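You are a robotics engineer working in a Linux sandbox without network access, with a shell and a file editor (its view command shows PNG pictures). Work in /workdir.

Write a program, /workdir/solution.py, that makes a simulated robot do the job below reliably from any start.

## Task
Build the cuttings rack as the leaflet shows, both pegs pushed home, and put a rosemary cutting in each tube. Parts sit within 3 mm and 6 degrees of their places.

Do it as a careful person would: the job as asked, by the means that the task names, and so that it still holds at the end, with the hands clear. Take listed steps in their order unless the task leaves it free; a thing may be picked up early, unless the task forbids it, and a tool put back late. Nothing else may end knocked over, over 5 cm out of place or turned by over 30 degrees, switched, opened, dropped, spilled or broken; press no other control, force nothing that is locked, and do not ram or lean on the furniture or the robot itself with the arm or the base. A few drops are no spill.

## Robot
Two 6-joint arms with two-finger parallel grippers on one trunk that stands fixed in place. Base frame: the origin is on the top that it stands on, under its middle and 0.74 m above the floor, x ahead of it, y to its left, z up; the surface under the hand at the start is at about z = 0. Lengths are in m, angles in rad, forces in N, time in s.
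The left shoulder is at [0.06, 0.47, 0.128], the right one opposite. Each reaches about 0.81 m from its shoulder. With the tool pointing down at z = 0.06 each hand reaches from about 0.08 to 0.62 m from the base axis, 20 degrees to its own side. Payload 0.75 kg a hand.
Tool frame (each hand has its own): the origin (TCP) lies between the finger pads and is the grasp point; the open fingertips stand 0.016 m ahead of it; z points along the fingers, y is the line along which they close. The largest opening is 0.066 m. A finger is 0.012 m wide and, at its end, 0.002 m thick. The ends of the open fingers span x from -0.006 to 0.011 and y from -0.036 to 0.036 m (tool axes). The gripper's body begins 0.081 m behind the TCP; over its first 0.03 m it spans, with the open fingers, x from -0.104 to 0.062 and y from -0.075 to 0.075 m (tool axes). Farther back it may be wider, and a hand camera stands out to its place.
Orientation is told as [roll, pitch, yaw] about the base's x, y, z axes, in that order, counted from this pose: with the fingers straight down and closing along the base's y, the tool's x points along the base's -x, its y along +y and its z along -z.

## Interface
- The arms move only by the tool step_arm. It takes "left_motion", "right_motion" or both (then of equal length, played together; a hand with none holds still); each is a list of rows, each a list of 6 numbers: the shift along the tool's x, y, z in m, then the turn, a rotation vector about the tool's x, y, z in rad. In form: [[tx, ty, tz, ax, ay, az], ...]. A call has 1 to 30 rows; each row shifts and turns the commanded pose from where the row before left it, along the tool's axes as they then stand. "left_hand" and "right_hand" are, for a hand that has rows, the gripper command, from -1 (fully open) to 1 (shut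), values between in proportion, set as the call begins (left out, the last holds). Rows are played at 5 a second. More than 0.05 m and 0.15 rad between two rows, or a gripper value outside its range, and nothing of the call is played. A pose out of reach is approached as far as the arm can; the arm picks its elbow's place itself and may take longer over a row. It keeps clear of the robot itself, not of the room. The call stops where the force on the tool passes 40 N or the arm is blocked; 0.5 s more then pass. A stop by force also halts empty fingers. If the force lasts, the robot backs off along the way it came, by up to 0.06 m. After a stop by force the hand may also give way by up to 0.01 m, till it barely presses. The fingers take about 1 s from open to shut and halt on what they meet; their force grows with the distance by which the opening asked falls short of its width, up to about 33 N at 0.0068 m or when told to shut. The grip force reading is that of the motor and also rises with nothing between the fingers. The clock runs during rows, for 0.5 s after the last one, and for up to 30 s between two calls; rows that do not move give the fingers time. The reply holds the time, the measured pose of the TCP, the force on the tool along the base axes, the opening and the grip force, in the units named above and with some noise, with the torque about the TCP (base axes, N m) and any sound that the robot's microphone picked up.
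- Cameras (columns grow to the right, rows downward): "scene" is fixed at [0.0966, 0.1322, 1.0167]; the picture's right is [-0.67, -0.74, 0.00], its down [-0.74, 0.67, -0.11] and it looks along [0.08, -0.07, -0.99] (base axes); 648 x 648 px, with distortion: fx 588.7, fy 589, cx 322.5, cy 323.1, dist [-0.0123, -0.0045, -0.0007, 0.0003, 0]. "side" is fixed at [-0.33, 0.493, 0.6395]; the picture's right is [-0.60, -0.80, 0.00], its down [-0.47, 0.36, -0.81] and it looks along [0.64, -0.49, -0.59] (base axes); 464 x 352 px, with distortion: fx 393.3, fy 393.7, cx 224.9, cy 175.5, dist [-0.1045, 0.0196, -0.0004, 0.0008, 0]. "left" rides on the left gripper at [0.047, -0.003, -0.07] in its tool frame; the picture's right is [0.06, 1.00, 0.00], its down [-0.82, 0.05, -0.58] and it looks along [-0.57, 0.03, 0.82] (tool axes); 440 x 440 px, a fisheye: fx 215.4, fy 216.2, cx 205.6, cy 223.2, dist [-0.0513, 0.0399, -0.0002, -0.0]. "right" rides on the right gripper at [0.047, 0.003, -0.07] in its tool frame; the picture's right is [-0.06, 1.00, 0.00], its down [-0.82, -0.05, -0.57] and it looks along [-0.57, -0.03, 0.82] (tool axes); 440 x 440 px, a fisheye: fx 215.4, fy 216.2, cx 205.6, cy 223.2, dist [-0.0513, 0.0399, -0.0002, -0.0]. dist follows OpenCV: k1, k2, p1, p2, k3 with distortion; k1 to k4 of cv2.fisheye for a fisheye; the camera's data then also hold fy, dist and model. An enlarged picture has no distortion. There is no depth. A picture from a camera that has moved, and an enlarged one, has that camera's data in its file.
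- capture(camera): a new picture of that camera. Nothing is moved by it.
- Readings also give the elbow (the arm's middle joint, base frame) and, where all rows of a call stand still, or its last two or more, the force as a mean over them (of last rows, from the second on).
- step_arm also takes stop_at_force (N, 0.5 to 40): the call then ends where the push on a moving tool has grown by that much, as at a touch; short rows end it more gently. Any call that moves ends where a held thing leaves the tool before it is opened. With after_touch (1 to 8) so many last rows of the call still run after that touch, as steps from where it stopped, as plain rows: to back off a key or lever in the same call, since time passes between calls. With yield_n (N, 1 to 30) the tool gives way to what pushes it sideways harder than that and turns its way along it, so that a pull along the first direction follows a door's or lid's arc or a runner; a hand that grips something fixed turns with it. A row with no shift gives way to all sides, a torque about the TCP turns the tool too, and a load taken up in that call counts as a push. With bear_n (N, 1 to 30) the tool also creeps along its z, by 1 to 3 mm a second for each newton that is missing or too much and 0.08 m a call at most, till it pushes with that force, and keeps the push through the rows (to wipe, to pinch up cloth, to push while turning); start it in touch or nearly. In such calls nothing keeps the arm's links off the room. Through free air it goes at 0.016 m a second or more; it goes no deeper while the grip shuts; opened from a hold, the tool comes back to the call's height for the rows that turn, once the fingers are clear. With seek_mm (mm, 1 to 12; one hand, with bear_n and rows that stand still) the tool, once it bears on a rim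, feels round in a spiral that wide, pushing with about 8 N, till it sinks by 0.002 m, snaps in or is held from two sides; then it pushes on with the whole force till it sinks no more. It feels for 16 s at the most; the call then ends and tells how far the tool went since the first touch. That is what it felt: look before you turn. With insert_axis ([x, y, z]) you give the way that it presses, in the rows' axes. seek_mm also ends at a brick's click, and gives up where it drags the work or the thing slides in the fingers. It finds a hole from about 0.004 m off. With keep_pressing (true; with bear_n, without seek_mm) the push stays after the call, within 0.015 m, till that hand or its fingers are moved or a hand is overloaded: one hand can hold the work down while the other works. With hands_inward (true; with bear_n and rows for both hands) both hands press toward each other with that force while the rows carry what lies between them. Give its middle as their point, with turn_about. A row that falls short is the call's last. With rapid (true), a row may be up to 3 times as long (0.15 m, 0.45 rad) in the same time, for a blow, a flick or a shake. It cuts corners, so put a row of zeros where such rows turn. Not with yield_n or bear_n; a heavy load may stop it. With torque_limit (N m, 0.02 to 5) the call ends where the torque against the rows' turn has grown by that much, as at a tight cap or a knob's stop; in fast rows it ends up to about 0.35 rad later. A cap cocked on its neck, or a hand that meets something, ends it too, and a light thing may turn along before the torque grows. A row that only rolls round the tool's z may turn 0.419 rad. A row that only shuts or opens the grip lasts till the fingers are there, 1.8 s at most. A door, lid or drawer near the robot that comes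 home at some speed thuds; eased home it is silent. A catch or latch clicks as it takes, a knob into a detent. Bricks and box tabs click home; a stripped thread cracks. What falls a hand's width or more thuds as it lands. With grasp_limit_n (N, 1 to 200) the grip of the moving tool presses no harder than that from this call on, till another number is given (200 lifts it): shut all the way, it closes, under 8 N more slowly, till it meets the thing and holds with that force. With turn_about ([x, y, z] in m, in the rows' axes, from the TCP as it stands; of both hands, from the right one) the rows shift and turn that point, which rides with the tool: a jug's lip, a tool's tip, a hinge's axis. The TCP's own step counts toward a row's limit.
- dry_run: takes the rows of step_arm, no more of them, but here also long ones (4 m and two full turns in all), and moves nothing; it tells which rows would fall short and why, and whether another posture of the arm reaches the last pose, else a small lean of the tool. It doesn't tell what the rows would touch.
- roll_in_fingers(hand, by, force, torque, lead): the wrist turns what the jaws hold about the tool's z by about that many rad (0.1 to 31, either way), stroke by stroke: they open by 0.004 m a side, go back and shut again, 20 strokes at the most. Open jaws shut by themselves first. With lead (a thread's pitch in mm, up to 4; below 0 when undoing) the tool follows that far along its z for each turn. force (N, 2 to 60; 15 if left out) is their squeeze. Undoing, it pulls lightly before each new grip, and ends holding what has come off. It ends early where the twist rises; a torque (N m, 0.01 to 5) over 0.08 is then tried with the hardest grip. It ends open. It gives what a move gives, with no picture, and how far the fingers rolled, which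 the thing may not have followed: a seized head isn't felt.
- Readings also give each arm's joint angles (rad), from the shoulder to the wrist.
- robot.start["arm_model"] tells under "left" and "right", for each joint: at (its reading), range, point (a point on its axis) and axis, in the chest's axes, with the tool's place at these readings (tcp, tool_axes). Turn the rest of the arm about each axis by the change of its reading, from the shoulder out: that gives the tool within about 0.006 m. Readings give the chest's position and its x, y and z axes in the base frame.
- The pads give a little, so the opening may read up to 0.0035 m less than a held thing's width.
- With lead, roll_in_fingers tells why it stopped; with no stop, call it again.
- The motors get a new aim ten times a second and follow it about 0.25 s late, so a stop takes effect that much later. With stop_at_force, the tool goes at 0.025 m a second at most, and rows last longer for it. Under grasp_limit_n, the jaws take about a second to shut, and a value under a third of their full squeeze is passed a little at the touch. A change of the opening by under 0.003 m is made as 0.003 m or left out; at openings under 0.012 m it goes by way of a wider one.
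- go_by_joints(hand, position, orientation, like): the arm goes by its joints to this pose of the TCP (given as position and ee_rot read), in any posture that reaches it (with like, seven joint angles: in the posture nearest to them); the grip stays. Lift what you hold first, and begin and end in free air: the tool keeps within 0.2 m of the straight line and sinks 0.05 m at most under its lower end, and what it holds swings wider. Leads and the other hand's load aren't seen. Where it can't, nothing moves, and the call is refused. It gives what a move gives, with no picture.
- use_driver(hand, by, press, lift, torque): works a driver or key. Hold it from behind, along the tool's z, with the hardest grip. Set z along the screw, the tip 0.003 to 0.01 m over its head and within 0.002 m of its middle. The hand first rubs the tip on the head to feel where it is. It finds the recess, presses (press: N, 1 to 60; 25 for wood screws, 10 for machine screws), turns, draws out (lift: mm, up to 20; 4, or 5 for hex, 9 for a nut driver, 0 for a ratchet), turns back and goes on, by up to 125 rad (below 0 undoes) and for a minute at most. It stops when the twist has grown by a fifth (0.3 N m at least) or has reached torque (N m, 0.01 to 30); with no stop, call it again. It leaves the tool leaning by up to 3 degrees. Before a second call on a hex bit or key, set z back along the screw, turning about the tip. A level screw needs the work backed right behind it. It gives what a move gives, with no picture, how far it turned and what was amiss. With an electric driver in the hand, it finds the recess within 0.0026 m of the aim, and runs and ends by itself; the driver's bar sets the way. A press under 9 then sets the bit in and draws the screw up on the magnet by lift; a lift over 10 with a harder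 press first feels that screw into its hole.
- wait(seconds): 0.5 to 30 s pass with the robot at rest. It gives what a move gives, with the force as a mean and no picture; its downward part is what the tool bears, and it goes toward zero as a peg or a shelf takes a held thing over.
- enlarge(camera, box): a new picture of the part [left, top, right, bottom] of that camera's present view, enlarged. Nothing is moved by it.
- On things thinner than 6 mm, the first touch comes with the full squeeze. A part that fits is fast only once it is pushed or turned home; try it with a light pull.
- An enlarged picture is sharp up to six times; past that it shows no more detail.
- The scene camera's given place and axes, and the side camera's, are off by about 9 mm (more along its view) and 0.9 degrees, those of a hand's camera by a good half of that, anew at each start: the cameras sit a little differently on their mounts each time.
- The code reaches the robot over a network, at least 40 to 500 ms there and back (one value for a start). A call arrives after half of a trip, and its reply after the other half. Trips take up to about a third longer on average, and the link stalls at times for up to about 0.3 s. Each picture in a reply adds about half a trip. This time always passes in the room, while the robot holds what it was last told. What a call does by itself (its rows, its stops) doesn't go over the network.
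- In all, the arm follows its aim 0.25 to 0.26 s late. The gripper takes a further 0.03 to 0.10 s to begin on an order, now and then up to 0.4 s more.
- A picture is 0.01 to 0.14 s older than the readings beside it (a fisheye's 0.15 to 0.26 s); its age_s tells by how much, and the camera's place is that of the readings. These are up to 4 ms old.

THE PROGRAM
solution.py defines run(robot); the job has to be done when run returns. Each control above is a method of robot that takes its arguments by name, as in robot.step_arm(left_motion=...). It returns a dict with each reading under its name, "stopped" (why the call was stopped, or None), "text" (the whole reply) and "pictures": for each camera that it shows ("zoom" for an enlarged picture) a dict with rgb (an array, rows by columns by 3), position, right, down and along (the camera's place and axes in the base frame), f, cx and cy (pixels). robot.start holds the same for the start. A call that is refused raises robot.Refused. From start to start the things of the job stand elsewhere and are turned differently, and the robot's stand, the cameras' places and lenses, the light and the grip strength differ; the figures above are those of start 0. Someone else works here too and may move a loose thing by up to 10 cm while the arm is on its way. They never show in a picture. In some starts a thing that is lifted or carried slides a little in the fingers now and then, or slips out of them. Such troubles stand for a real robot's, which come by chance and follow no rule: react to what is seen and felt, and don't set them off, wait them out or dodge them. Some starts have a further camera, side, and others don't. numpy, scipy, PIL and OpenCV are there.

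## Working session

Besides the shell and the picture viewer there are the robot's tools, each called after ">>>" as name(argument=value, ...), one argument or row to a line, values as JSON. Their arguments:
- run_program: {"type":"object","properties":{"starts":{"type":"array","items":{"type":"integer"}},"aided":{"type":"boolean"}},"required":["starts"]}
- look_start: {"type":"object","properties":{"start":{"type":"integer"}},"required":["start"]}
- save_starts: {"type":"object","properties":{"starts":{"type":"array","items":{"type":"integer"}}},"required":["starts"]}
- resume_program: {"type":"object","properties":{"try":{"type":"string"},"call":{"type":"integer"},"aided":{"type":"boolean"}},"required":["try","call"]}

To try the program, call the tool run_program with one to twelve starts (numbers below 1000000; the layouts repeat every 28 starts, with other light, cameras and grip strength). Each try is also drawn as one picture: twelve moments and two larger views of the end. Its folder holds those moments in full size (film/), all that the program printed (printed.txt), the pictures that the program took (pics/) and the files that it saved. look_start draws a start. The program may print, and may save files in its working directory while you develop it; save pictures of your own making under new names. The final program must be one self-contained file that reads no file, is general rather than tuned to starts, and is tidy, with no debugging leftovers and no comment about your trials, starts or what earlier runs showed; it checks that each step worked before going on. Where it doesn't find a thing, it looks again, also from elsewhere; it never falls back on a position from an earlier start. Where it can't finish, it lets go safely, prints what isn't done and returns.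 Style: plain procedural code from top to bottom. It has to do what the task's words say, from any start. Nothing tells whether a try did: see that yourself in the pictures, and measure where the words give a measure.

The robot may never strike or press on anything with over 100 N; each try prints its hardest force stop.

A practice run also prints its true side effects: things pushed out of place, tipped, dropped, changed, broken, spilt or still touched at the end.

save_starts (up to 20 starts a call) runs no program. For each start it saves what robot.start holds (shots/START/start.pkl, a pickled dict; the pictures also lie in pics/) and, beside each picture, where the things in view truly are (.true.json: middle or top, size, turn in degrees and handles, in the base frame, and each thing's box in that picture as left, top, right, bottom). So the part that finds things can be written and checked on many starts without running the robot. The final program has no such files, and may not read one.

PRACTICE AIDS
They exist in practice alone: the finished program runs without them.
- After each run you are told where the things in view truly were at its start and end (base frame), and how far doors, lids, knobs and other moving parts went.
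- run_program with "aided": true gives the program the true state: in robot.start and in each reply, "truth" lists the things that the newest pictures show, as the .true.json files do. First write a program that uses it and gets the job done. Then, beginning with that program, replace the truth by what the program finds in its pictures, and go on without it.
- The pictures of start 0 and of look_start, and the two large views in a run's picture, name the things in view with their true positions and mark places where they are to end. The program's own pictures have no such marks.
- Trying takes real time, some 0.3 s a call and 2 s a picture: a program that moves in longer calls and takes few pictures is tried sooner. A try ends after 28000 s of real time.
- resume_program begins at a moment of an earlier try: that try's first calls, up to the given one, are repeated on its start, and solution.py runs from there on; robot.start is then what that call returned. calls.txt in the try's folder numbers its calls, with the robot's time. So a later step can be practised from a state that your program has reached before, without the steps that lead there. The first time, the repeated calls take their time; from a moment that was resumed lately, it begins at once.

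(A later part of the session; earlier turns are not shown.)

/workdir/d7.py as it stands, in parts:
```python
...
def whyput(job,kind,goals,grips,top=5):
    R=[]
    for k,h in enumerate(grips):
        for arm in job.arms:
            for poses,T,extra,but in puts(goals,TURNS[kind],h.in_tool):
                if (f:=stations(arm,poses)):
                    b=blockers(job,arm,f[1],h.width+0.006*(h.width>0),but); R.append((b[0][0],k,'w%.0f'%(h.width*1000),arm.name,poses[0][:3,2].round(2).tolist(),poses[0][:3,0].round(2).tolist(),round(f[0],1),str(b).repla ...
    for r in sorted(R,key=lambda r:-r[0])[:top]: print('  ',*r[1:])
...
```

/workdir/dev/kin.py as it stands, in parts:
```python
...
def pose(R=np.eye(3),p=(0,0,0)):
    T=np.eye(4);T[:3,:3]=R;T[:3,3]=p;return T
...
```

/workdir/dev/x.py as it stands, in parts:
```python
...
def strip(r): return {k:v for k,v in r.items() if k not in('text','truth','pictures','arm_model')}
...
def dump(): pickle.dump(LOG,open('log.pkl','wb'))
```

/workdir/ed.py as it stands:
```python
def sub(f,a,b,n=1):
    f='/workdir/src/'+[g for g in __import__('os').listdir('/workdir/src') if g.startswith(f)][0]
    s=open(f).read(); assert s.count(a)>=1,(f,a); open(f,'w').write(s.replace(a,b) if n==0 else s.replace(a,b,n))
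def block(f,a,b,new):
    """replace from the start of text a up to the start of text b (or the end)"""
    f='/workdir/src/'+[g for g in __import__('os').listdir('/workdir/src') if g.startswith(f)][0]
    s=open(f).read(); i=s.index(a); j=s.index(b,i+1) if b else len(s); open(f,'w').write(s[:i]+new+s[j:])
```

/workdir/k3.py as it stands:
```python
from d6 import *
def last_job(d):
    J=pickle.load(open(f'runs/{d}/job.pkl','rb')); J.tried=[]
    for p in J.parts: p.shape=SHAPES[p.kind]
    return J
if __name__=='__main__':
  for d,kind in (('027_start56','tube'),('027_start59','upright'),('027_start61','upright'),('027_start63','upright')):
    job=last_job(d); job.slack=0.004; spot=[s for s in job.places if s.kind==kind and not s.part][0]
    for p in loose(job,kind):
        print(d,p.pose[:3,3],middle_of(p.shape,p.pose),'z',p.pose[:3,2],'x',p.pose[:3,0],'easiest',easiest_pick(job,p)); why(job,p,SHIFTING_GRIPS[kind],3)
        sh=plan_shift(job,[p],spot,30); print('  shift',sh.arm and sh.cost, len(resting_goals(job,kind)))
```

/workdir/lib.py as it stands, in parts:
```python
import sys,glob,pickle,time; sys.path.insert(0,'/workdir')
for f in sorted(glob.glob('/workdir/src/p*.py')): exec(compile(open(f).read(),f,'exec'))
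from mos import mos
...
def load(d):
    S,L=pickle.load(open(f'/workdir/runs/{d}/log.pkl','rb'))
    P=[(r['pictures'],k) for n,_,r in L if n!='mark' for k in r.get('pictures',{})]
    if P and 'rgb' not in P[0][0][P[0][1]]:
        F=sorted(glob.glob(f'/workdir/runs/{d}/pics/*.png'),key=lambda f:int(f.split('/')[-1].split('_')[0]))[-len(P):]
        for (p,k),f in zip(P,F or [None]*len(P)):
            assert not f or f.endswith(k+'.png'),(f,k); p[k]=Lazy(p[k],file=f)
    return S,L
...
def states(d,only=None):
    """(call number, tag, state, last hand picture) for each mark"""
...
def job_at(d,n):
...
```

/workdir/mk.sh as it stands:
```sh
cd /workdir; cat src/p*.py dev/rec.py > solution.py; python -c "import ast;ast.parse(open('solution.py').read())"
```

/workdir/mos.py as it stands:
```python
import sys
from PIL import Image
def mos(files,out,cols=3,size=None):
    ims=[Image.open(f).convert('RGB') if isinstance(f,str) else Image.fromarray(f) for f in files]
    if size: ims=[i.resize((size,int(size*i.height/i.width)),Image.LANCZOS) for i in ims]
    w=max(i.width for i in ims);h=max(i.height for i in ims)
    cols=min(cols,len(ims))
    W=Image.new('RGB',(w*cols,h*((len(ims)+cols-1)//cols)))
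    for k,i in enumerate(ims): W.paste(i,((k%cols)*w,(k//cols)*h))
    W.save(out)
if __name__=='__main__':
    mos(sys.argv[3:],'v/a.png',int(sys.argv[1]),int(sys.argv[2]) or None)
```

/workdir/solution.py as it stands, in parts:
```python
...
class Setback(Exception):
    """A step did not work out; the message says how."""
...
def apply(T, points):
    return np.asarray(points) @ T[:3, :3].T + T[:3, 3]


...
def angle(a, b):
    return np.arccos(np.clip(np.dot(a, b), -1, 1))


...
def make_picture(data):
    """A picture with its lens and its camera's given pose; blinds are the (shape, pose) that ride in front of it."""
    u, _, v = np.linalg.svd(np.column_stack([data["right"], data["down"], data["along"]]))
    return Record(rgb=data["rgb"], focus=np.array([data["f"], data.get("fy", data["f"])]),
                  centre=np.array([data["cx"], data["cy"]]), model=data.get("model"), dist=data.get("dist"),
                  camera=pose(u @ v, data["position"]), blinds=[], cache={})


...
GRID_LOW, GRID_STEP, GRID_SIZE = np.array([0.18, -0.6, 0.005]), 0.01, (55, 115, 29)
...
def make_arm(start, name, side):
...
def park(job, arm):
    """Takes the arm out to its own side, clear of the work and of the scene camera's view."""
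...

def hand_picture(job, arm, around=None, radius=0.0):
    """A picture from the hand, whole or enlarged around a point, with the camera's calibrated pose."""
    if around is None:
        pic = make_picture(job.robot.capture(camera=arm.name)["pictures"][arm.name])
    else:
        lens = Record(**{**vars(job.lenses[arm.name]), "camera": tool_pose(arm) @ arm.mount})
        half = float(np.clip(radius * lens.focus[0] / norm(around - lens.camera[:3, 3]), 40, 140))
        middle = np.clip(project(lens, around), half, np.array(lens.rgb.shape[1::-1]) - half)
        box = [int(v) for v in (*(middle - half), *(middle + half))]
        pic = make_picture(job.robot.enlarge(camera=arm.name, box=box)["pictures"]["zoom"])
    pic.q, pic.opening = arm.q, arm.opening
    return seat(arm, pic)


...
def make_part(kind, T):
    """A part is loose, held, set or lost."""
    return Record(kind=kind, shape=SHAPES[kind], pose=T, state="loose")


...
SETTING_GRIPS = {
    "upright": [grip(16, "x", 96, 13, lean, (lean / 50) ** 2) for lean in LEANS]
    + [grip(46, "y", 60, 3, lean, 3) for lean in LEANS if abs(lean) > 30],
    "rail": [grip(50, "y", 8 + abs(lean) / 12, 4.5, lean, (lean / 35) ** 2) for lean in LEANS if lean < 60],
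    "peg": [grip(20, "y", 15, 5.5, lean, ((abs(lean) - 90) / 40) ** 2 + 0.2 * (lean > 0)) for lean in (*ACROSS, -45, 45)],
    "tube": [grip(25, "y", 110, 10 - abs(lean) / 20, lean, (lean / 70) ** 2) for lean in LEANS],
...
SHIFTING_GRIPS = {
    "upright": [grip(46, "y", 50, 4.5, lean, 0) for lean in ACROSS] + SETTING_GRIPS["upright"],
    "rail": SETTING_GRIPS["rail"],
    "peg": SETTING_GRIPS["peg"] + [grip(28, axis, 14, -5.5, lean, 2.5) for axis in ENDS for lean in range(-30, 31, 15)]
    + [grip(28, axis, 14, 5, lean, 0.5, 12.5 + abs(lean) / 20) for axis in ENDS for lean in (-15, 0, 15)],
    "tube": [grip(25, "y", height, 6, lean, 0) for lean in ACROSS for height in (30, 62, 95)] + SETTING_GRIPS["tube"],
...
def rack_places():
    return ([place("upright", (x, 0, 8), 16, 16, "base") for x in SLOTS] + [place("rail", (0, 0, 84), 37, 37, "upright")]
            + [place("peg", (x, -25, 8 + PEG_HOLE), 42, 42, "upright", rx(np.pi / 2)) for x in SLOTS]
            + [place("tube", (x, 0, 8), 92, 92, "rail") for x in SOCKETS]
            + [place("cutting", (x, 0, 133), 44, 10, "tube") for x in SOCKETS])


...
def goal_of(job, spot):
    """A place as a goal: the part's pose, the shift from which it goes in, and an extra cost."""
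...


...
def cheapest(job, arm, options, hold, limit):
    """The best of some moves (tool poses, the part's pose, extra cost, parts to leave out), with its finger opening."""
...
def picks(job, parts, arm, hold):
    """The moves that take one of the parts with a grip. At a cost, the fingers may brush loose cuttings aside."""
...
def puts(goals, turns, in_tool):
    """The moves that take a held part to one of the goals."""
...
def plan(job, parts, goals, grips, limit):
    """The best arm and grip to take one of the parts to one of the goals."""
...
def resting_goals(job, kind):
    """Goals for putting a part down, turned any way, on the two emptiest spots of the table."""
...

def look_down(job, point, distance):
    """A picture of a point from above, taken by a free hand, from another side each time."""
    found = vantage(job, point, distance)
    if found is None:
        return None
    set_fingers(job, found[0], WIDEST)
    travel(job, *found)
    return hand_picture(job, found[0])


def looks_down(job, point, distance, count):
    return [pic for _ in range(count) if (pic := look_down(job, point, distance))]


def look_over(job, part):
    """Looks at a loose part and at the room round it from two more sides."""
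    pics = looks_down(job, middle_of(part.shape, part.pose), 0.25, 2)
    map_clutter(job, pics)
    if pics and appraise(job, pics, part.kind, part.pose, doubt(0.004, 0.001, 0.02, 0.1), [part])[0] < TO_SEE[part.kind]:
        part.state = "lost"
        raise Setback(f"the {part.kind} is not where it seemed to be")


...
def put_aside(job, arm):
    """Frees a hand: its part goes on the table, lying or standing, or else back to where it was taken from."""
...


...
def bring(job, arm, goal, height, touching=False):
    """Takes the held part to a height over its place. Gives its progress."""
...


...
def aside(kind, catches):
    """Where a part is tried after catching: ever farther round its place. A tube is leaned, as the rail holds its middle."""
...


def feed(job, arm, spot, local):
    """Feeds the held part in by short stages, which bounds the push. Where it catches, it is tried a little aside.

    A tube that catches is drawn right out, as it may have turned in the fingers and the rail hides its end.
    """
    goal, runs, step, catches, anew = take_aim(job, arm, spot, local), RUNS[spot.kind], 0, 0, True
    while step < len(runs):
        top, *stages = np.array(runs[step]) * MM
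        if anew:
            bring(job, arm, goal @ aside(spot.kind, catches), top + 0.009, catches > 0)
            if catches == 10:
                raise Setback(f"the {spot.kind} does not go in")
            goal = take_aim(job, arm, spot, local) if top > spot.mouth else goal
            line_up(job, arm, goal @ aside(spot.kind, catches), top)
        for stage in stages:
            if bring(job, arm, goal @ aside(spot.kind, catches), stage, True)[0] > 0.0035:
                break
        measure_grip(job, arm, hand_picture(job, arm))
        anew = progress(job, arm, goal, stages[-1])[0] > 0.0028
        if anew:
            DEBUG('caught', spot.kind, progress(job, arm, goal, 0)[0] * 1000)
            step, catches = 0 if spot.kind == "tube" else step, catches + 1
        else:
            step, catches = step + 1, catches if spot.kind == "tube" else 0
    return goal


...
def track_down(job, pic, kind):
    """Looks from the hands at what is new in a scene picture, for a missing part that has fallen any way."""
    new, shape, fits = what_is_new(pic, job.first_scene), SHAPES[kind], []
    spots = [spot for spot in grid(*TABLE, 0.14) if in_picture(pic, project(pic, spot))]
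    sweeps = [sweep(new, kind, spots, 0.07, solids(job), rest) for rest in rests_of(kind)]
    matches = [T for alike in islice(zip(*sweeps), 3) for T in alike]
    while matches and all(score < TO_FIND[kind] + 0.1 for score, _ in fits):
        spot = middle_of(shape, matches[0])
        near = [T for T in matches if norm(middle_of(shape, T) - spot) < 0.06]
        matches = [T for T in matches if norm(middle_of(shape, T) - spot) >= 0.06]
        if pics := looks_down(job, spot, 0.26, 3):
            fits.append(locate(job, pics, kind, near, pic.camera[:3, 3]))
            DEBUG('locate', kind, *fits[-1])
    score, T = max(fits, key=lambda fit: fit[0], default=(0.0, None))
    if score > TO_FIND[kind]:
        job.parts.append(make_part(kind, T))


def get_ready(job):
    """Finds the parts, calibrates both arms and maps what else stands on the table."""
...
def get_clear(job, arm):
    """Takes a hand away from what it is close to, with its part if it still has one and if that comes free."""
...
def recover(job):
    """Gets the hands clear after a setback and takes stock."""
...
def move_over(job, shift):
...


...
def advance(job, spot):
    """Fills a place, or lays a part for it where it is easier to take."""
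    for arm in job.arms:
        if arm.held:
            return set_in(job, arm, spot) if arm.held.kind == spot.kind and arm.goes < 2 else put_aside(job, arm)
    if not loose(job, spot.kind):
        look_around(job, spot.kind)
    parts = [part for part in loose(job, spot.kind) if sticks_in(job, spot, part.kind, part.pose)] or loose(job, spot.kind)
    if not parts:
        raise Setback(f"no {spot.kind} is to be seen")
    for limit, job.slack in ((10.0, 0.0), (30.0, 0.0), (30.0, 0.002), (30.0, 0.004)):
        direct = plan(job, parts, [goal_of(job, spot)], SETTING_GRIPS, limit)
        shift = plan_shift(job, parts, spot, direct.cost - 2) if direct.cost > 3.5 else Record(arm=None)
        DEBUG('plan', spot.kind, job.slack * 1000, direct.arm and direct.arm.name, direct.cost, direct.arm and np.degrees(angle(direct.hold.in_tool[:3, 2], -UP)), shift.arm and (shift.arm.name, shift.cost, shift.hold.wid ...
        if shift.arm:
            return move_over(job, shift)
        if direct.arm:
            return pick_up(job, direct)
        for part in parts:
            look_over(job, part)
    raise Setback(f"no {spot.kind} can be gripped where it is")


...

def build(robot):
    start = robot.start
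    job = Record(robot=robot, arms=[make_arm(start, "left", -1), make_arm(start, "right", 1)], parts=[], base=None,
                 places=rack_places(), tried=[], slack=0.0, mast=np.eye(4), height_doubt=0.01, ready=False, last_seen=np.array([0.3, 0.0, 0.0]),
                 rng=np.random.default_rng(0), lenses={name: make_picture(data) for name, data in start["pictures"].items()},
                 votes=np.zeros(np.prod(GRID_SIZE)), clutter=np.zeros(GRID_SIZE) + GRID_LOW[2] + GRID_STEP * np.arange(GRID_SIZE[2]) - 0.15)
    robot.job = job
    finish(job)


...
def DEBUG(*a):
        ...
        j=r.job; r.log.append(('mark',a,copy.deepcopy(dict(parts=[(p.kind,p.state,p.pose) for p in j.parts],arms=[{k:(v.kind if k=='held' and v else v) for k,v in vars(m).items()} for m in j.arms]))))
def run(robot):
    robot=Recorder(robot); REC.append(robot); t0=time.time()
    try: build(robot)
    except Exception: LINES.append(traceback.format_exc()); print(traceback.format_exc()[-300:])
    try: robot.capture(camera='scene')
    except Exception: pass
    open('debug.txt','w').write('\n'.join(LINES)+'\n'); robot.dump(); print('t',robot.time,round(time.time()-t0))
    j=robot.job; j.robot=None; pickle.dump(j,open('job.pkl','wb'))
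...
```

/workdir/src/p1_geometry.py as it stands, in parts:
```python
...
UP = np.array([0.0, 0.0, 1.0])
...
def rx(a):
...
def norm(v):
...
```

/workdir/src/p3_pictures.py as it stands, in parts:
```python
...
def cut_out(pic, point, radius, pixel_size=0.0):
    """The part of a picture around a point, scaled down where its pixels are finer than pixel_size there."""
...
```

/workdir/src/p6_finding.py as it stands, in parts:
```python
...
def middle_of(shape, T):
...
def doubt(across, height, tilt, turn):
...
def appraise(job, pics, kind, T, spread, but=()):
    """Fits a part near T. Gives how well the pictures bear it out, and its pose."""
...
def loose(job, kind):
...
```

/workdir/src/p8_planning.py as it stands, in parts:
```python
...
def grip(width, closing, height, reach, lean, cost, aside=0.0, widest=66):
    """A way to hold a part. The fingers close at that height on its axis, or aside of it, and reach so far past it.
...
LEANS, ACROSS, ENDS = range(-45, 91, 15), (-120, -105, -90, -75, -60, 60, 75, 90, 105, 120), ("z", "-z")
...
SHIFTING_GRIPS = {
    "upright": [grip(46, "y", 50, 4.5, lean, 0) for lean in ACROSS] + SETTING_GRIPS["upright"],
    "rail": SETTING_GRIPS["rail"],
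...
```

>>> run_program(
  starts=[65,56,61,55],
  aided=true,
)

```text
start 65: the program ran to its end; ended at 346 s after 144 calls; force stops 0; side effects: none; picture: runs/028_start65/film.png
truly, at the start (base frame, m): slate base middle [0.196, 0.008, 0.012], turned 58.0 degrees; oak rail middle [0.391, 0.014, 0.008], turned -92.0 degrees; oak upright middle [0.376, 0.215, 0.081], turned -90.0 degrees; walnut peg middle [0.245, 0.222, 0.05], turned -88.0 degrees; clear tube middle [0.226, 0.275, 0.067], turned -90.0 degrees; clear tube middle [0.286, 0.275, 0.067], turned -90.0 degrees; clear tube middle [0.346, 0.275, 0.067], turned -90.0 degrees; clear tube middle [0.406, 0.275, 0.067], turned -90.0 degrees; oak upright middle [0.376, -0.215, 0.091], turned -90.0 degrees; walnut peg middle [0.261, -0.221, 0.06], turned 94.0 degrees; corked cutting middle [0.489, -0.252, 0.015], turned -115.0 degrees; corked cutting middle [0.237, -0.413, 0.014], turned -174.0 degrees; corked cutting middle [0.16, -0.191, 0.015], turned -83.0 degrees; corked cutting middle [0.153, -0.246, 0.015], turned 57.0 degrees; rack leaflet middle [0.581, 0.032, 0.133], turned -93.0 degrees; water tank middle [0.399, -0.405, 0.05], turned -90.0 degrees
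truly, at the end (base frame, m): slate base middle [0.196, 0.008, 0.012], turned 58.0 degrees; oak rail middle [0.391, 0.014, 0.008], turned -92.0 degrees; oak upright middle [0.376, 0.215, 0.081], turned -90.0 degrees; walnut peg middle [0.245, 0.222, 0.05], turned -88.0 degrees; clear tube middle [0.303, -0.131, 0.012], turned -45.0 degrees; clear tube middle [0.286, 0.275, 0.067], turned -90.0 degrees; clear tube middle [0.346, 0.275, 0.067], turned -90.0 degrees; clear tube middle [0.3, -0.029, 0.013], turned 134.0 degrees; oak upright middle [0.376, -0.215, 0.091], turned -90.0 degrees; walnut peg middle [0.261, -0.221, 0.06], turned 94.0 degrees; corked cutting middle [0.489, -0.252, 0.015], turned -115.0 degrees; corked cutting middle [0.237, -0.413, 0.014], turned -174.0 degrees; corked cutting middle [0.16, -0.191, 0.015], turned -83.0 degrees; corked cutting middle [0.153, -0.246, 0.015], turned 57.0 degrees; pipe cross middle [0.284, -0.515, 0.021], turned -90.0 degrees; waterer base middle [0.309, -0.75, 0.022], turned -90.0 degrees
The rack is built and planted.
t 346.2 811

start 56: the program ran to its end; ended at 379 s after 146 calls; force stops 0; side effects: none; picture: runs/028_start56/film.png
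truly, at the start (base frame, m): slate base middle [0.192, 0.134, 0.012], turned 54.0 degrees; oak rail middle [0.386, 0.122, 0.008], turned -89.0 degrees; oak upright middle [0.376, 0.315, 0.081], turned -90.0 degrees; walnut peg middle [0.264, 0.321, 0.05], turned -86.0 degrees; clear tube middle [0.226, 0.375, 0.067], turned -90.0 degrees; clear tube middle [0.286, 0.375, 0.067], turned -90.0 degrees; clear tube middle [0.346, 0.375, 0.067], turned -90.0 degrees; clear tube middle [0.406, 0.375, 0.067], turned -90.0 degrees; oak upright middle [0.376, -0.115, 0.091], turned -90.0 degrees; walnut peg middle [0.273, -0.132, 0.06], turned -75.0 degrees; corked cutting middle [0.272, -0.07, 0.014], turned -105.0 degrees; corked cutting middle [0.466, -0.162, 0.015], turned -158.0 degrees; corked cutting middle [0.371, -0.224, 0.015], turned 76.0 degrees; corked cutting middle [0.089, -0.241, 0.015], turned -172.0 degrees; tank lid middle [0.439, -0.485, 0.015], turned -90.0 degrees; tank strainer middle [0.434, -0.395, 0.016], turned -90.0 degrees
truly, at the end (base frame, m): slate base middle [0.192, 0.134, 0.012], turned 54.0 degrees; oak rail middle [0.386, 0.122, 0.008], turned -89.0 degrees; oak upright middle [0.376, 0.315, 0.081], turned -90.0 degrees; walnut peg middle [0.264, 0.321, 0.05], turned -86.0 degrees; clear tube middle [0.226, 0.375, 0.067], turned -90.0 degrees; clear tube middle [0.286, 0.375, 0.067], turned -90.0 degrees; clear tube middle [0.245, -0.006, 0.013], turned -90.0 degrees; clear tube middle [0.284, 0.054, 0.013], turned -90.0 degrees; oak upright middle [0.376, -0.115, 0.091], turned -90.0 degrees; walnut peg middle [0.273, -0.132, 0.06], turned -75.0 degrees; corked cutting middle [0.272, -0.07, 0.014], turned -105.0 degrees; corked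 cutting middle [0.466, -0.162, 0.015], turned -158.0 degrees; corked cutting middle [0.371, -0.224, 0.015], turned 76.0 degrees; corked cutting middle [0.089, -0.241, 0.015], turned -172.0 degrees; waterer base middle [0.309, -0.65, 0.022], turned -90.0 degrees; pipe cross middle [0.284, -0.415, 0.021], turned -90.0 degrees
The rack is built and planted.
t 378.4 845

start 61: the program ran to its end; ended at 395 s after 148 calls; force stops 0; side effects: none; picture: runs/028_start61/film.png
truly, at the start (base frame, m): slate base middle [0.181, 0.007, 0.012], turned 60.0 degrees; oak rail middle [0.433, 0.002, 0.008], turned -93.0 degrees; oak upright middle [0.376, 0.215, 0.081], turned -90.0 degrees; walnut peg middle [0.222, 0.191, 0.05], turned -115.0 degrees; clear tube middle [0.226, 0.275, 0.067], turned -90.0 degrees; clear tube middle [0.286, 0.275, 0.067], turned -90.0 degrees; clear tube middle [0.346, 0.275, 0.067], turned -90.0 degrees; clear tube middle [0.406, 0.275, 0.067], turned -90.0 degrees; oak upright middle [0.376, -0.215, 0.091], turned -90.0 degrees; walnut peg middle [0.268, -0.225, 0.06], turned -83.0 degrees; corked cutting middle [0.298, -0.361, 0.015], turned 107.0 degrees; corked cutting middle [0.08, 0.002, 0.014], turned 147.0 degrees; corked cutting middle [0.081, -0.268, 0.015], turned -153.0 degrees; corked cutting middle [0.475, -0.11, 0.014], turned 151.0 degrees; rack leaflet middle [0.608, 0.059, 0.133], turned -87.0 degrees; water tank middle [0.399, -0.405, 0.05], turned -90.0 degrees
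truly, at the end (base frame, m): slate base middle [0.181, 0.007, 0.012], turned 60.0 degrees; oak rail middle [0.433, 0.002, 0.008], turned -93.0 degrees; oak upright middle [0.376, 0.215, 0.081], turned -90.0 degrees; walnut peg middle [0.222, 0.191, 0.05], turned -115.0 degrees; clear tube middle [0.314, -0.047, 0.012], turned -45.0 degrees; clear tube middle [0.286, 0.275, 0.067], turned -90.0 degrees; clear tube middle [0.346, 0.275, 0.067], turned -90.0 degrees; clear tube middle [0.315, 0.032, 0.013], turned 135.0 degrees; oak upright middle [0.376, -0.215, 0.091], turned -90.0 degrees; walnut peg middle [0.268, -0.225, 0.06], turned -83.0 degrees; corked cutting middle [0.298, -0.361, 0.015], turned 107.0 degrees; corked cutting middle [0.08, 0.002, 0.014], turned 147.0 degrees; corked cutting middle [0.081, -0.268, 0.015], turned -153.0 degrees; corked cutting middle [0.475, -0.11, 0.014], turned 151.0 degrees; pipe cross middle [0.284, -0.515, 0.021], turned -90.0 degrees; waterer base middle [0.309, -0.75, 0.022], turned -90.0 degrees
The rack is built and planted.
t 394.7 886

start 55: the program ran to its end; ended at 422 s after 148 calls; force stops 0; side effects: none; picture: runs/028_start55/film.png
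truly, at the start (base frame, m): slate base middle [0.256, 0.1, 0.012], turned -90.0 degrees; oak rail middle [0.394, 0.104, 0.008], turned -86.0 degrees; oak upright middle [0.376, 0.315, 0.081], turned -90.0 degrees; walnut peg middle [0.259, 0.328, 0.05], turned -79.0 degrees; clear tube middle [0.226, 0.375, 0.067], turned -90.0 degrees; clear tube middle [0.286, 0.375, 0.067], turned -90.0 degrees; clear tube middle [0.346, 0.375, 0.067], turned -90.0 degrees; clear tube middle [0.406, 0.375, 0.067], turned -90.0 degrees; oak upright middle [0.376, -0.115, 0.091], turned -90.0 degrees; walnut peg middle [0.28, -0.135, 0.06], turned -75.0 degrees; corked cutting middle [0.24, -0.277, 0.014], turned -139.0 degrees; corked cutting middle [0.148, 0.119, 0.015], turned -151.0 degrees; corked cutting middle [0.179, -0.281, 0.015], turned -101.0 degrees; corked cutting middle [0.113, -0.023, 0.015], turned 43.0 degrees; rack leaflet middle [0.576, 0.006, 0.133], turned -91.0 degrees; water tank middle [0.399, -0.305, 0.05], turned -90.0 degrees
truly, at the end (base frame, m): slate base middle [0.256, 0.1, 0.012], turned -90.0 degrees; oak rail middle [0.394, 0.104, 0.008], turned -86.0 degrees; oak upright middle [0.376, 0.315, 0.081], turned -90.0 degrees; walnut peg middle [0.259, 0.328, 0.05], turned -79.0 degrees; clear tube middle [0.226, 0.375, 0.067], turned -90.0 degrees; clear tube middle [0.286, 0.375, 0.067], turned -90.0 degrees; clear tube middle [0.453, 0.149, 0.012], turned -180.0 degrees; clear tube middle [0.329, 0.009, 0.013], turned -180.0 degrees; oak upright middle [0.376, -0.115, 0.091], turned -90.0 degrees; walnut peg middle [0.28, -0.135, 0.06], turned -75.0 degrees; corked cutting middle [0.24, -0.277, 0.014], turned -139.0 degrees; corked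 cutting middle [0.148, 0.119, 0.015], turned -151.0 degrees; corked cutting middle [0.179, -0.281, 0.015], turned -101.0 degrees; corked cutting middle [0.113, -0.023, 0.015], turned 43.0 degrees; waterer base middle [0.309, -0.65, 0.022], turned -90.0 degrees; pipe cross middle [0.284, -0.415, 0.021], turned -90.0 degrees
The rack is built and planted.
t 421.0 925
```

```bash
cd /workdir; cat > k4.py <<'E'
from lib import *
def samples():
    out=[]
    for d in ('028_start65','028_start56','028_start61','028_start55'):
        M=[m for m in states(d) if m.tag[0]=='press']
        for i in range(0,len(M),7):
            G=M[i:i+7]; job,_=job_at(d,G[0].n); out.append((d,job,G[0].tag[3],[m.pic for m in G]))
    return out
if __name__=='__main__':
  S=samples(); pickle.dump(S,open('tubes.pkl','wb')); ims=[]
  FLIP=pose(rx(np.pi),0.125*UP)
  for k,(d,job,T,P) in enumerate(S):
    part=min(loose(job,'tube'),key=lambda p:norm(p.pose[:3,3]-T[:3,3]))
    r=[]
    for pics in (P[:3],P[3:5],P[5:],P[3:]):
        r.append([round(float(appraise(job,pics,'tube',U,doubt(0.001,0.001,0.01,0.01),[part])[0]),2) for U in (T,T@FLIP)])
    print(d,r)
    if k%2==0: ims+=[cv2.resize(cut_out(p,middle_of(part.shape,T),0.065).rgb,(240,240),interpolation=cv2.INTER_CUBIC) for p in (P[0],P[3],P[4],P[5],P[6])]
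  mos(ims,'v/a.png',5)
E
python k4.py
```

```text
028_start65 [[0.55, 0.54], [0.7, 0.68], [0.71, 0.66], [0.7, 0.63]]
028_start65 [[0.64, 0.63], [0.69, 0.67], [0.7, 0.65], [0.69, 0.65]]
028_start56 [[0.38, 0.4], [0.58, 0.6], [0.64, 0.6], [0.52, 0.53]]
028_start56 [[0.5, 0.47], [0.43, 0.4], [0.48, 0.46], [0.43, 0.41]]
028_start61 [[0.49, 0.45], [0.61, 0.61], [0.61, 0.58], [0.58, 0.56]]
028_start61 [[0.58, 0.62], [0.67, 0.62], [0.68, 0.6], [0.6, 0.55]]
028_start55 [[0.47, 0.44], [0.51, 0.5], [0.52, 0.49], [0.52, 0.48]]
028_start55 [[0.47, 0.42], [0.6, 0.62], [0.72, 0.64], [0.63, 0.58]]
```

View /workdir/v/a.png

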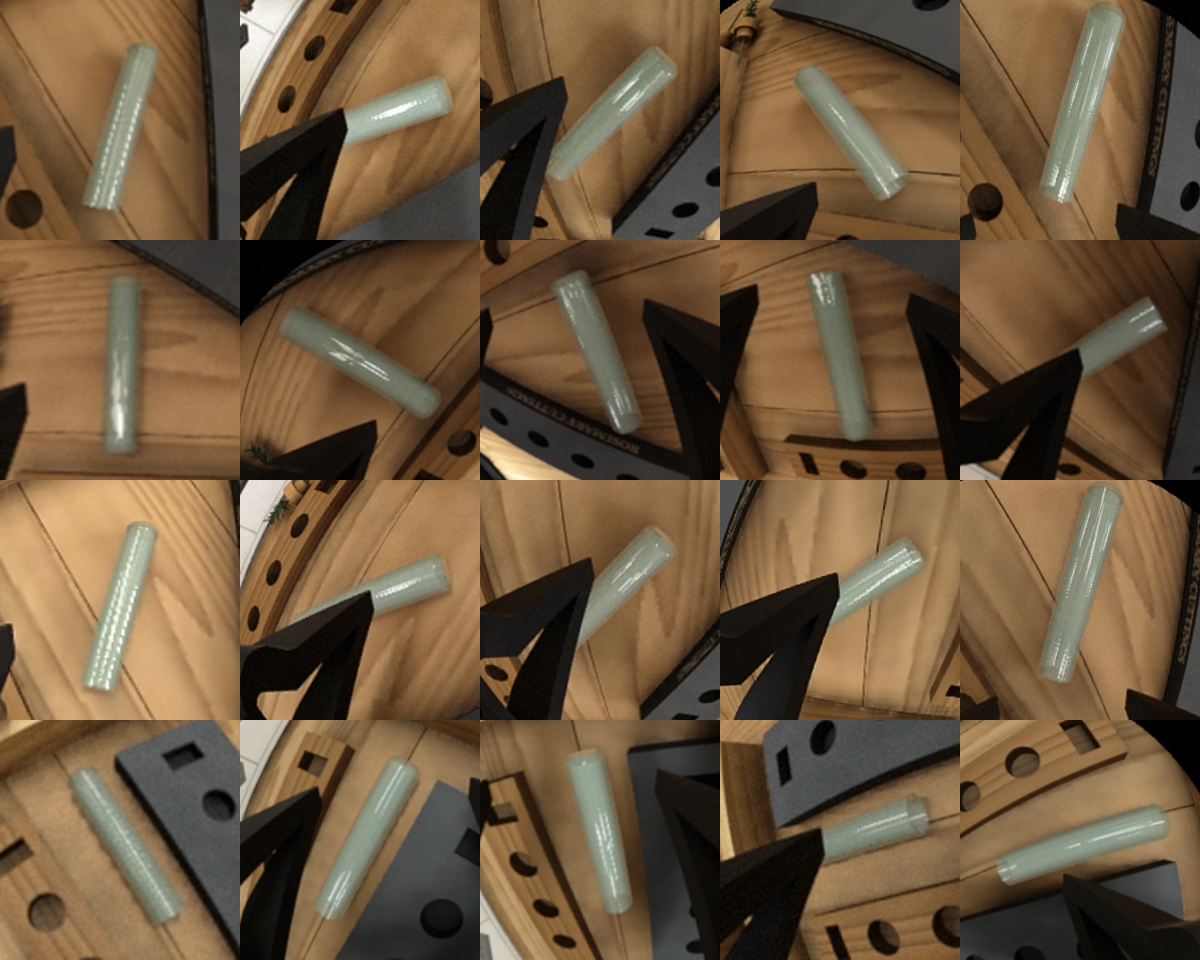

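```bash
cd /workdir; python - <<'E'
from ed import *
sub('p9','''def look_down(job, point, distance):
    """A picture of a point from above, taken by a free hand, from another side each time."""''','''def look_down(job, point, distance, radius=None):
    """A picture of a point from above, taken by a free hand, from another side each time; with a radius, enlarged."""''')
sub('p9','''    return hand_picture(job, found[0])
''','''    return hand_picture(job, found[0], point, radius)
''')
sub('p9','''def looks_down(job, point, distance, count):
    return [pic for _ in range(count) if (pic := look_down(job, point, distance))]
''','''def looks_down(job, count, point, distance, radius=None):
    return [pic for _ in range(count) if (pic := look_down(job, point, distance, radius))]


def find_mouth(job, tube):
    """Makes sure which end of a lying tube is the open one, from enlarged pictures of both ends."""
    pics = [pic for end in apply(tube.pose, [0 * UP, 0.125 * UP]) for pic in looks_down(job, 3, end, 0.18, 0.04)]
    ways = tube.pose, tube.pose @ pose(rx(np.pi), 0.125 * UP)
    scores = [[appraise(job, [pic], "tube", T, doubt(0.0015, 0.0015, 0.005, 0.005), [tube])[0] for pic in pics] for T in ways]
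    DEBUG('press', 'mouth', np.round(scores, 2).tolist(), tube.pose)
    tube.pose = ways[np.sum(scores, 1).argmax()]
''')
sub('p9','looks_down(job, middle_of(part.shape, part.pose), 0.25, 2)','looks_down(job, 2, middle_of(part.shape, part.pose), 0.25)')
sub('pz','looks_down(job, spot, 0.26, 3)','looks_down(job, 3, spot, 0.26)')
sub('p5','def hand_picture(job, arm, around=None, radius=0.0):','def hand_picture(job, arm, around=None, radius=None):')
sub('p5','if around is None:','if radius is None:')
sub('pz','''        raise Setback(f"no {spot.kind} is to be seen")
''','''        raise Setback(f"no {spot.kind} is to be seen")
    if spot.kind == "tube" and all(part.pose[2, 2] < 0.9 for part in parts):
        find_mouth(job, parts[0])
    if spot.kind == "tube":
        parts = [part for part in parts if part.pose[2, 2] >= 0.9] or parts[:1]
''')
sub('p9','''            bring(job, arm, goal @ aside(spot.kind, catches), top + 0.009, catches > 0)
            if catches == 10:
''','''            lag, _ = bring(job, arm, goal @ aside(spot.kind, catches), top + 0.009, catches > 0)
            if catches == 10 or (lag > 0.008 and spot.kind == "cutting" and not catches):
''')
E
cat > dev/x9.py <<'E'
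def work(job):
    rng=np.random.default_rng(int(abs(job.robot.start['left_position'][1])*1e4))
    for k in range(2):
        parts=[p for p in loose(job,'tube') if p.pose[2,2]>0.9]
        goals=[g for g in resting_goals(job,'tube') if abs(g[0][2,2])<0.5]
        sh=plan(job,parts,[goals[i] for i in rng.permutation(len(goals))[:6]],SHIFTING_GRIPS,20.0)
        if not sh.arm: continue
        move_over(job,sh); part=sh.pick.parts[0]; T=part.pose
        for _ in range(2): part.pose=T; find_mouth(job,part)
_hp=hand_picture
def hand_picture(job,arm,around=None,radius=None):
    p=_hp(job,arm,around,radius)
    if radius: job.zooms=getattr(job,'zooms',[])+[Record(**{**vars(p),'cache':{}})]
    return p
E
sh mk.sh; cat dev/x9.py >> solution.py
```

```text
(no output)
```

>>> run_program(
  starts=[56,55,61],
)

```text
start 56: the program ran to its end; ended at 464 s after 186 calls; force stops 0; side effects: none; picture: runs/029_start56/film.png
truly, at the start (base frame, m): slate base middle [0.192, 0.134, 0.012], turned 54.0 degrees; oak rail middle [0.386, 0.122, 0.008], turned -89.0 degrees; oak upright middle [0.376, 0.315, 0.081], turned -90.0 degrees; walnut peg middle [0.264, 0.321, 0.05], turned -86.0 degrees; clear tube middle [0.226, 0.375, 0.067], turned -90.0 degrees; clear tube middle [0.286, 0.375, 0.067], turned -90.0 degrees; clear tube middle [0.346, 0.375, 0.067], turned -90.0 degrees; clear tube middle [0.406, 0.375, 0.067], turned -90.0 degrees; oak upright middle [0.376, -0.115, 0.091], turned -90.0 degrees; walnut peg middle [0.273, -0.132, 0.06], turned -75.0 degrees; corked cutting middle [0.272, -0.07, 0.014], turned -105.0 degrees; corked cutting middle [0.466, -0.162, 0.015], turned -158.0 degrees; corked cutting middle [0.371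, -0.224, 0.015], turned 76.0 degrees; corked cutting middle [0.089, -0.241, 0.015], turned -172.0 degrees; tank lid middle [0.439, -0.485, 0.015], turned -90.0 degrees; tank strainer middle [0.434, -0.395, 0.016], turned -90.0 degrees
truly, at the end (base frame, m): slate base middle [0.192, 0.134, 0.012], turned 54.0 degrees; oak rail middle [0.386, 0.122, 0.008], turned -89.0 degrees; oak upright middle [0.376, 0.315, 0.081], turned -90.0 degrees; walnut peg middle [0.264, 0.321, 0.05], turned -86.0 degrees; clear tube middle [0.226, 0.375, 0.067], turned -90.0 degrees; clear tube middle [0.286, 0.375, 0.067], turned -90.0 degrees; clear tube middle [0.245, -0.007, 0.013], turned -90.0 degrees; clear tube middle [0.285, 0.056, 0.012], turned -90.0 degrees; oak upright middle [0.376, -0.115, 0.091], turned -90.0 degrees; walnut peg middle [0.273, -0.132, 0.06], turned -75.0 degrees; corked cutting middle [0.272, -0.07, 0.014], turned -105.0 degrees; corked cutting middle [0.466, -0.162, 0.015], turned -158.0 degrees; corked cutting middle [0.371, -0.224, 0.015], turned 76.0 degrees; corked cutting middle [0.089, -0.241, 0.015], turned -172.0 degrees; waterer base middle [0.309, -0.65, 0.022], turned -90.0 degrees; pipe cross middle [0.284, -0.415, 0.021], turned -90.0 degrees
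The rack is built and planted.
t 463.9 1251

start 55: the program ran to its end; ended at 540 s after 190 calls; force stops 0; side effects: none; picture: runs/029_start55/film.png
truly, at the start (base frame, m): slate base middle [0.256, 0.1, 0.012], turned -90.0 degrees; oak rail middle [0.394, 0.104, 0.008], turned -86.0 degrees; oak upright middle [0.376, 0.315, 0.081], turned -90.0 degrees; walnut peg middle [0.259, 0.328, 0.05], turned -79.0 degrees; clear tube middle [0.226, 0.375, 0.067], turned -90.0 degrees; clear tube middle [0.286, 0.375, 0.067], turned -90.0 degrees; clear tube middle [0.346, 0.375, 0.067], turned -90.0 degrees; clear tube middle [0.406, 0.375, 0.067], turned -90.0 degrees; oak upright middle [0.376, -0.115, 0.091], turned -90.0 degrees; walnut peg middle [0.28, -0.135, 0.06], turned -75.0 degrees; corked cutting middle [0.24, -0.277, 0.014], turned -139.0 degrees; corked cutting middle [0.148, 0.119, 0.015], turned -151.0 degrees; corked cutting middle [0.179, -0.281, 0.015], turned -101.0 degrees; corked cutting middle [0.113, -0.023, 0.015], turned 43.0 degrees; rack leaflet middle [0.576, 0.006, 0.133], turned -91.0 degrees; water tank middle [0.399, -0.305, 0.05], turned -90.0 degrees
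truly, at the end (base frame, m): slate base middle [0.256, 0.1, 0.012], turned -90.0 degrees; oak rail middle [0.394, 0.104, 0.008], turned -86.0 degrees; oak upright middle [0.376, 0.315, 0.081], turned -90.0 degrees; walnut peg middle [0.259, 0.328, 0.05], turned -79.0 degrees; clear tube middle [0.226, 0.375, 0.067], turned -90.0 degrees; clear tube middle [0.286, 0.375, 0.067], turned -90.0 degrees; clear tube middle [0.328, 0.011, 0.012], turned 179.0 degrees; clear tube middle [0.453, 0.148, 0.012], turned 179.0 degrees; oak upright middle [0.376, -0.115, 0.091], turned -90.0 degrees; walnut peg middle [0.28, -0.135, 0.06], turned -75.0 degrees; corked cutting middle [0.24, -0.277, 0.014], turned -139.0 degrees; corked cutting middle [0.148, 0.119, 0.015], turned -151.0 degrees; corked cutting middle [0.179, -0.281, 0.015], turned -101.0 degrees; corked cutting middle [0.113, -0.023, 0.015], turned 43.0 degrees; waterer base middle [0.309, -0.65, 0.022], turned -90.0 degrees; pipe cross middle [0.284, -0.415, 0.021], turned -90.0 degrees
The rack is built and planted.
t 539.6 1434

start 61: the program ran to its end; ended at 517 s after 187 calls; force stops 0; side effects: none; picture: runs/029_start61/film.png
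truly, at the start (base frame, m): slate base middle [0.181, 0.007, 0.012], turned 60.0 degrees; oak rail middle [0.433, 0.002, 0.008], turned -93.0 degrees; oak upright middle [0.376, 0.215, 0.081], turned -90.0 degrees; walnut peg middle [0.222, 0.191, 0.05], turned -115.0 degrees; clear tube middle [0.226, 0.275, 0.067], turned -90.0 degrees; clear tube middle [0.286, 0.275, 0.067], turned -90.0 degrees; clear tube middle [0.346, 0.275, 0.067], turned -90.0 degrees; clear tube middle [0.406, 0.275, 0.067], turned -90.0 degrees; oak upright middle [0.376, -0.215, 0.091], turned -90.0 degrees; walnut peg middle [0.268, -0.225, 0.06], turned -83.0 degrees; corked cutting middle [0.298, -0.361, 0.015], turned 107.0 degrees; corked cutting middle [0.08, 0.002, 0.014], turned 147.0 degrees; corked cutting middle [0.081, -0.268, 0.015], turned -153.0 degrees; corked cutting middle [0.475, -0.11, 0.014], turned 151.0 degrees; rack leaflet middle [0.608, 0.059, 0.133], turned -87.0 degrees; water tank middle [0.399, -0.405, 0.05], turned -90.0 degrees
truly, at the end (base frame, m): slate base middle [0.181, 0.007, 0.012], turned 60.0 degrees; oak rail middle [0.433, 0.002, 0.008], turned -93.0 degrees; oak upright middle [0.376, 0.215, 0.081], turned -90.0 degrees; walnut peg middle [0.222, 0.191, 0.05], turned -115.0 degrees; clear tube middle [0.314, -0.046, 0.012], turned -45.0 degrees; clear tube middle [0.286, 0.275, 0.067], turned -90.0 degrees; clear tube middle [0.346, 0.275, 0.067], turned -90.0 degrees; clear tube middle [0.314, 0.033, 0.013], turned 135.0 degrees; oak upright middle [0.376, -0.215, 0.091], turned -90.0 degrees; walnut peg middle [0.268, -0.225, 0.06], turned -83.0 degrees; corked cutting middle [0.298, -0.361, 0.015], turned 107.0 degrees; corked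 cutting middle [0.08, 0.002, 0.014], turned 147.0 degrees; corked cutting middle [0.081, -0.268, 0.015], turned -153.0 degrees; corked cutting middle [0.475, -0.11, 0.014], turned 151.0 degrees; pipe cross middle [0.284, -0.515, 0.021], turned -90.0 degrees; waterer base middle [0.309, -0.75, 0.022], turned -90.0 degrees
The rack is built and planted.
t 516.9 1354
```

```bash
cd /workdir; cat > k5.py <<'E'
from lib import *
ims=[]
for d in ('029_start56','029_start55','029_start61'):
    for m in states(d,[]):
        if m.tag[0]=='press': s=np.array(m.tag[2]); print(d,s.sum(1),s[0]-s[1])
    J=pickle.load(open(f'runs/{d}/job.pkl','rb')); ims+=[cv2.resize(p.rgb,(200,200),interpolation=cv2.INTER_AREA) for p in J.zooms[:6]]
mos(ims,'v/a.png',6)
E
python k5.py
```

```text
029_start56 [3.43 3.03] [ 0.    0.14 -0.02  0.08  0.13  0.07]
029_start56 [3.67 3.39] [-0.09  0.    0.02  0.1   0.12  0.13]
029_start56 [3.35 3.13] [ 0.1  -0.04 -0.02  0.03  0.12  0.03]
029_start56 [3.69 3.25] [-0.01  0.14  0.01  0.1   0.04  0.16]
029_start55 [4.18 3.74] [0.   0.03 0.14 0.1  0.13 0.04]
029_start55 [3.79 3.15] [ 0.14  0.16 -0.02  0.19  0.07  0.1 ]
029_start55 [3.82 3.29] [0.02 0.   0.11 0.14 0.13 0.13]
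029_start55 [3.97 3.23] [ 0.18 -0.07  0.25  0.14  0.11  0.13]
029_start61 [4.16 3.78] [ 0.02 -0.01 -0.01  0.15  0.11  0.12]
029_start61 [3.97 2.98] [0.18 0.14 0.18 0.13 0.14 0.22]
029_start61 [4.49 3.7 ] [-0.02  0.18  0.17  0.14  0.17  0.15]
029_start61 [4.69 3.74] [0.22 0.03 0.15 0.19 0.19 0.17]
```

View /workdir/v/a.png

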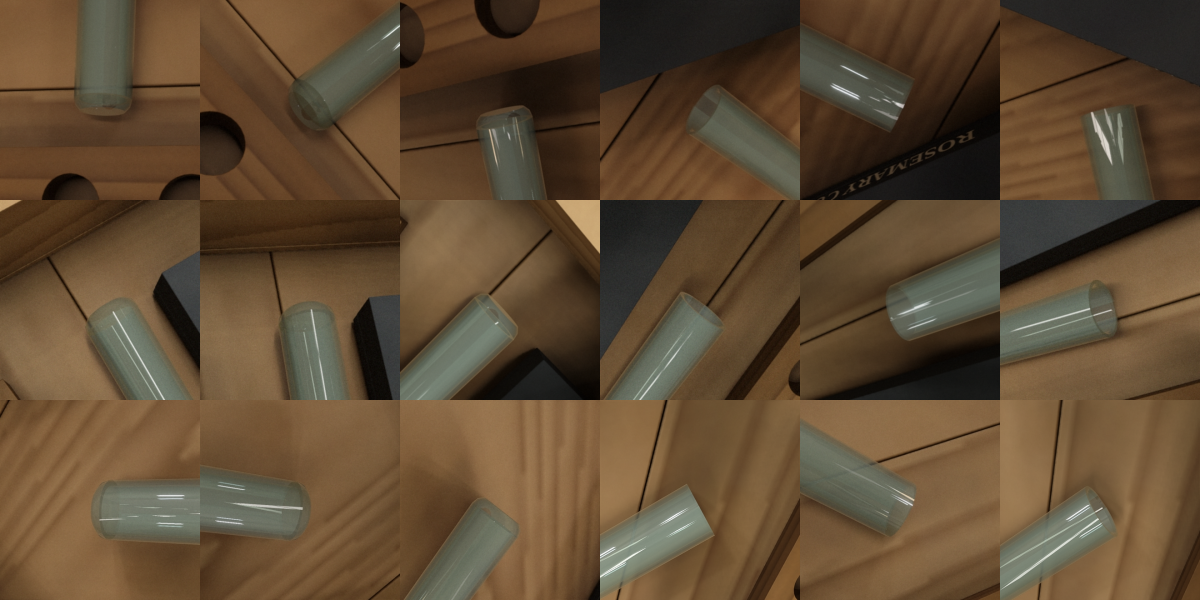

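```bash
cd /workdir; python - <<'E'
from ed import *
sub('pz','''    if spot.kind == "tube" and all(part.pose[2, 2] < 0.9 for part in parts):
        find_mouth(job, parts[0])
    if spot.kind == "tube":
        parts = [part for part in parts if part.pose[2, 2] >= 0.9] or parts[:1]
''','''    if spot.kind == "tube":
        parts = [part for part in parts if part.pose[2, 2] > 0.9] or [mouth_found(job, parts[0])]
''')
sub('p9','''def find_mouth(job, tube):
    """Makes sure which end of a lying tube is the open one, from enlarged pictures of both ends."""''','''def mouth_found(job, tube):
    """Gives a lying tube back once enlarged pictures of both its ends have told which is the open one."""''')
sub('p9','''    tube.pose = ways[np.sum(scores, 1).argmax()]
''','''    tube.pose = ways[np.sum(scores, 1).argmax()]
    return tube
''')
block('pz','def build(robot):',None,'''def carry_out(job):
    """Works through the job, taking stock after each setback. Tells whether it is done."""
    for attempt in range(20):
        try:
            if not job.ready:
                get_ready(job)
            elif attempt:
                recover(job)
            work(job)
            return True
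        except (Setback, job.robot.Refused) as setback:
            DEBUG('setback', setback)
            print(f"Setback: {setback}")
    return False


def withdraw(job, arm):
    """Puts down what the hand may still hold and takes the arm aside."""
    try:
        get_clear(job, arm)
        if arm.held:
            put_aside(job, arm)
        park(job, arm)
    except (Setback, job.robot.Refused) as setback:
        print(f"Setback: {setback}")


def build(robot):
    start = robot.start
    job = Record(robot=robot, arms=[make_arm(start, "left", -1), make_arm(start, "right", 1)],
                 lenses={name: make_picture(data) for name, data in start["pictures"].items()},
                 parts=[], base=None, mast=np.eye(4), places=rack_places(), first_scene=None, height_doubt=0.01,
                 clutter=np.zeros(GRID_SIZE) + GRID_LOW[2] + GRID_STEP * np.arange(GRID_SIZE[2]) - 0.15,
                 votes=np.zeros(np.prod(GRID_SIZE)), last_seen=np.array([0.3, 0.0, 0.0]),
                 tried=[], slack=0.0, ready=False, rng=np.random.default_rng(0))
    robot.job = job
    done = carry_out(job)
    for arm in job.arms:
        withdraw(job, arm)
    empty = [spot.kind for spot in job.places if spot.part is None]
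    print("The rack is built and planted." if done else f"Not done: {', '.join(empty) or 'the last check of the pegs'}.")
''')
E
cat > mkfinal.py <<'E'
import glob,ast,sys
src=''.join(open(p).read() for p in sorted(glob.glob('/workdir/src/p*.py')))
lines=src.split('\n'); drop=set()
for node in ast.walk(ast.parse(src)):
    if isinstance(node,ast.Expr) and isinstance(node.value,ast.Call) and getattr(node.value.func,'id','')=='DEBUG':
        drop|=set(range(node.lineno-1,node.end_lineno))
out='\n'.join(l for k,l in enumerate(lines) if k not in drop and l.strip()!='robot.job = job').replace('def build(robot):','def run(robot):').rstrip()+'\n'
assert 'DEBUG' not in out; ast.parse(out); open(sys.argv[1] if len(sys.argv)>1 else '/workdir/solution.py','w').write(out)
print(out.count('\n'),'lines; longest',max(map(len,out.split('\n'))),'; over 120:',sum(len(l)>120 for l in out.split('\n')))
E
python mkfinal.py /tmp/final.py; cat > k6.py <<'E'
from k3 import *
job=last_job('027_start63'); job.slack=0.004; spot=[s for s in job.places if s.kind=='upright' and not s.part][0]; p=loose(job,'upright')[0]
for h in SHIFTING_GRIPS['upright']:
    for arm in job.arms:
        c=cheapest(job,arm,picks(job,[p],arm,h),h,30)
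        if c.pose is not None:
            G=resting_goals(job,'upright'); ok=[(round(cheapest(job,arm,puts([g],2,h.in_tool),h,30).cost,1),g[0][2,:3].round().tolist()) for g in G]
            print(h.width,round(np.degrees(angle(h.in_tool[:3, 2], -UP))),arm.name,round(c.cost,1),sorted(ok)[:3])
then=Record(**{**vars(job),'parts':[q for q in job.parts if q is not p]})
print([(round(plan(then,[make_part('upright',g[0])],[goal_of(job,spot)],SETTING_GRIPS,15).cost,1),int(np.abs(g[0][2,:3]).argmax())) for g in resting_goals(job,'upright')])
E
python k6.py 2>&1 | sed 's/np.float64//g' | cut -c1-600
```

```text
1887 lines; longest 143 ; over 120: 39
0.046 75 right 2.9 [(30, [-1.0, 0.0, 0.0]), (30, [-1.0, 0.0, 0.0]), (30, [-1.0, 0.0, 0.0])]
[(15, 0), (15, 0), (15, 0), (15, 0), (15, 0), (15, 0), (15, 0), (15, 0), (15, 1), (15, 1), ((1.1), 1), ((7.0), 1), (15, 1), (15, 1), (15, 1), (15, 1), ((0.1), 2), ((0.0), 2), ((0.0), 2), ((0.1), 2), ((0.1), 2), ((0.0), 2), ((0.0), 2), ((0.1), 2), (15, 0), (15, 0), (15, 0), (15, 0), (15, 1), ((1.9), 1), ((6.5), 1), (15, 1), (15, 1), (15, 1), (15, 1), (15, 1), ((0.1), 2), ((0.0), 2), ((0.0), 2), ((0.1), 2), ((0.1), 2), ((0.0), 2), ((0.0), 2), ((0.1), 2)]
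```

```bash
cd /workdir; python - <<'E'
from ed import *
sub('p8','grip(46, "y", 50, 4.5, lean, 0) for lean in ACROSS','grip(46, "y", 50, 5 - abs(abs(lean) - 90) / 10, lean, 0) for lean in ACROSS')
E
python k3.py | grep -v "^   " | tail -2; sh mk.sh; python -c "import solution"
```

```text
027_start63 [0.349 0.093 0.022] [0.351 0.036 0.023] z [ 0.035 -0.999  0.009] x [-0.159 -0.015 -0.987] easiest 2.9075890500142094
  shift None 44
```

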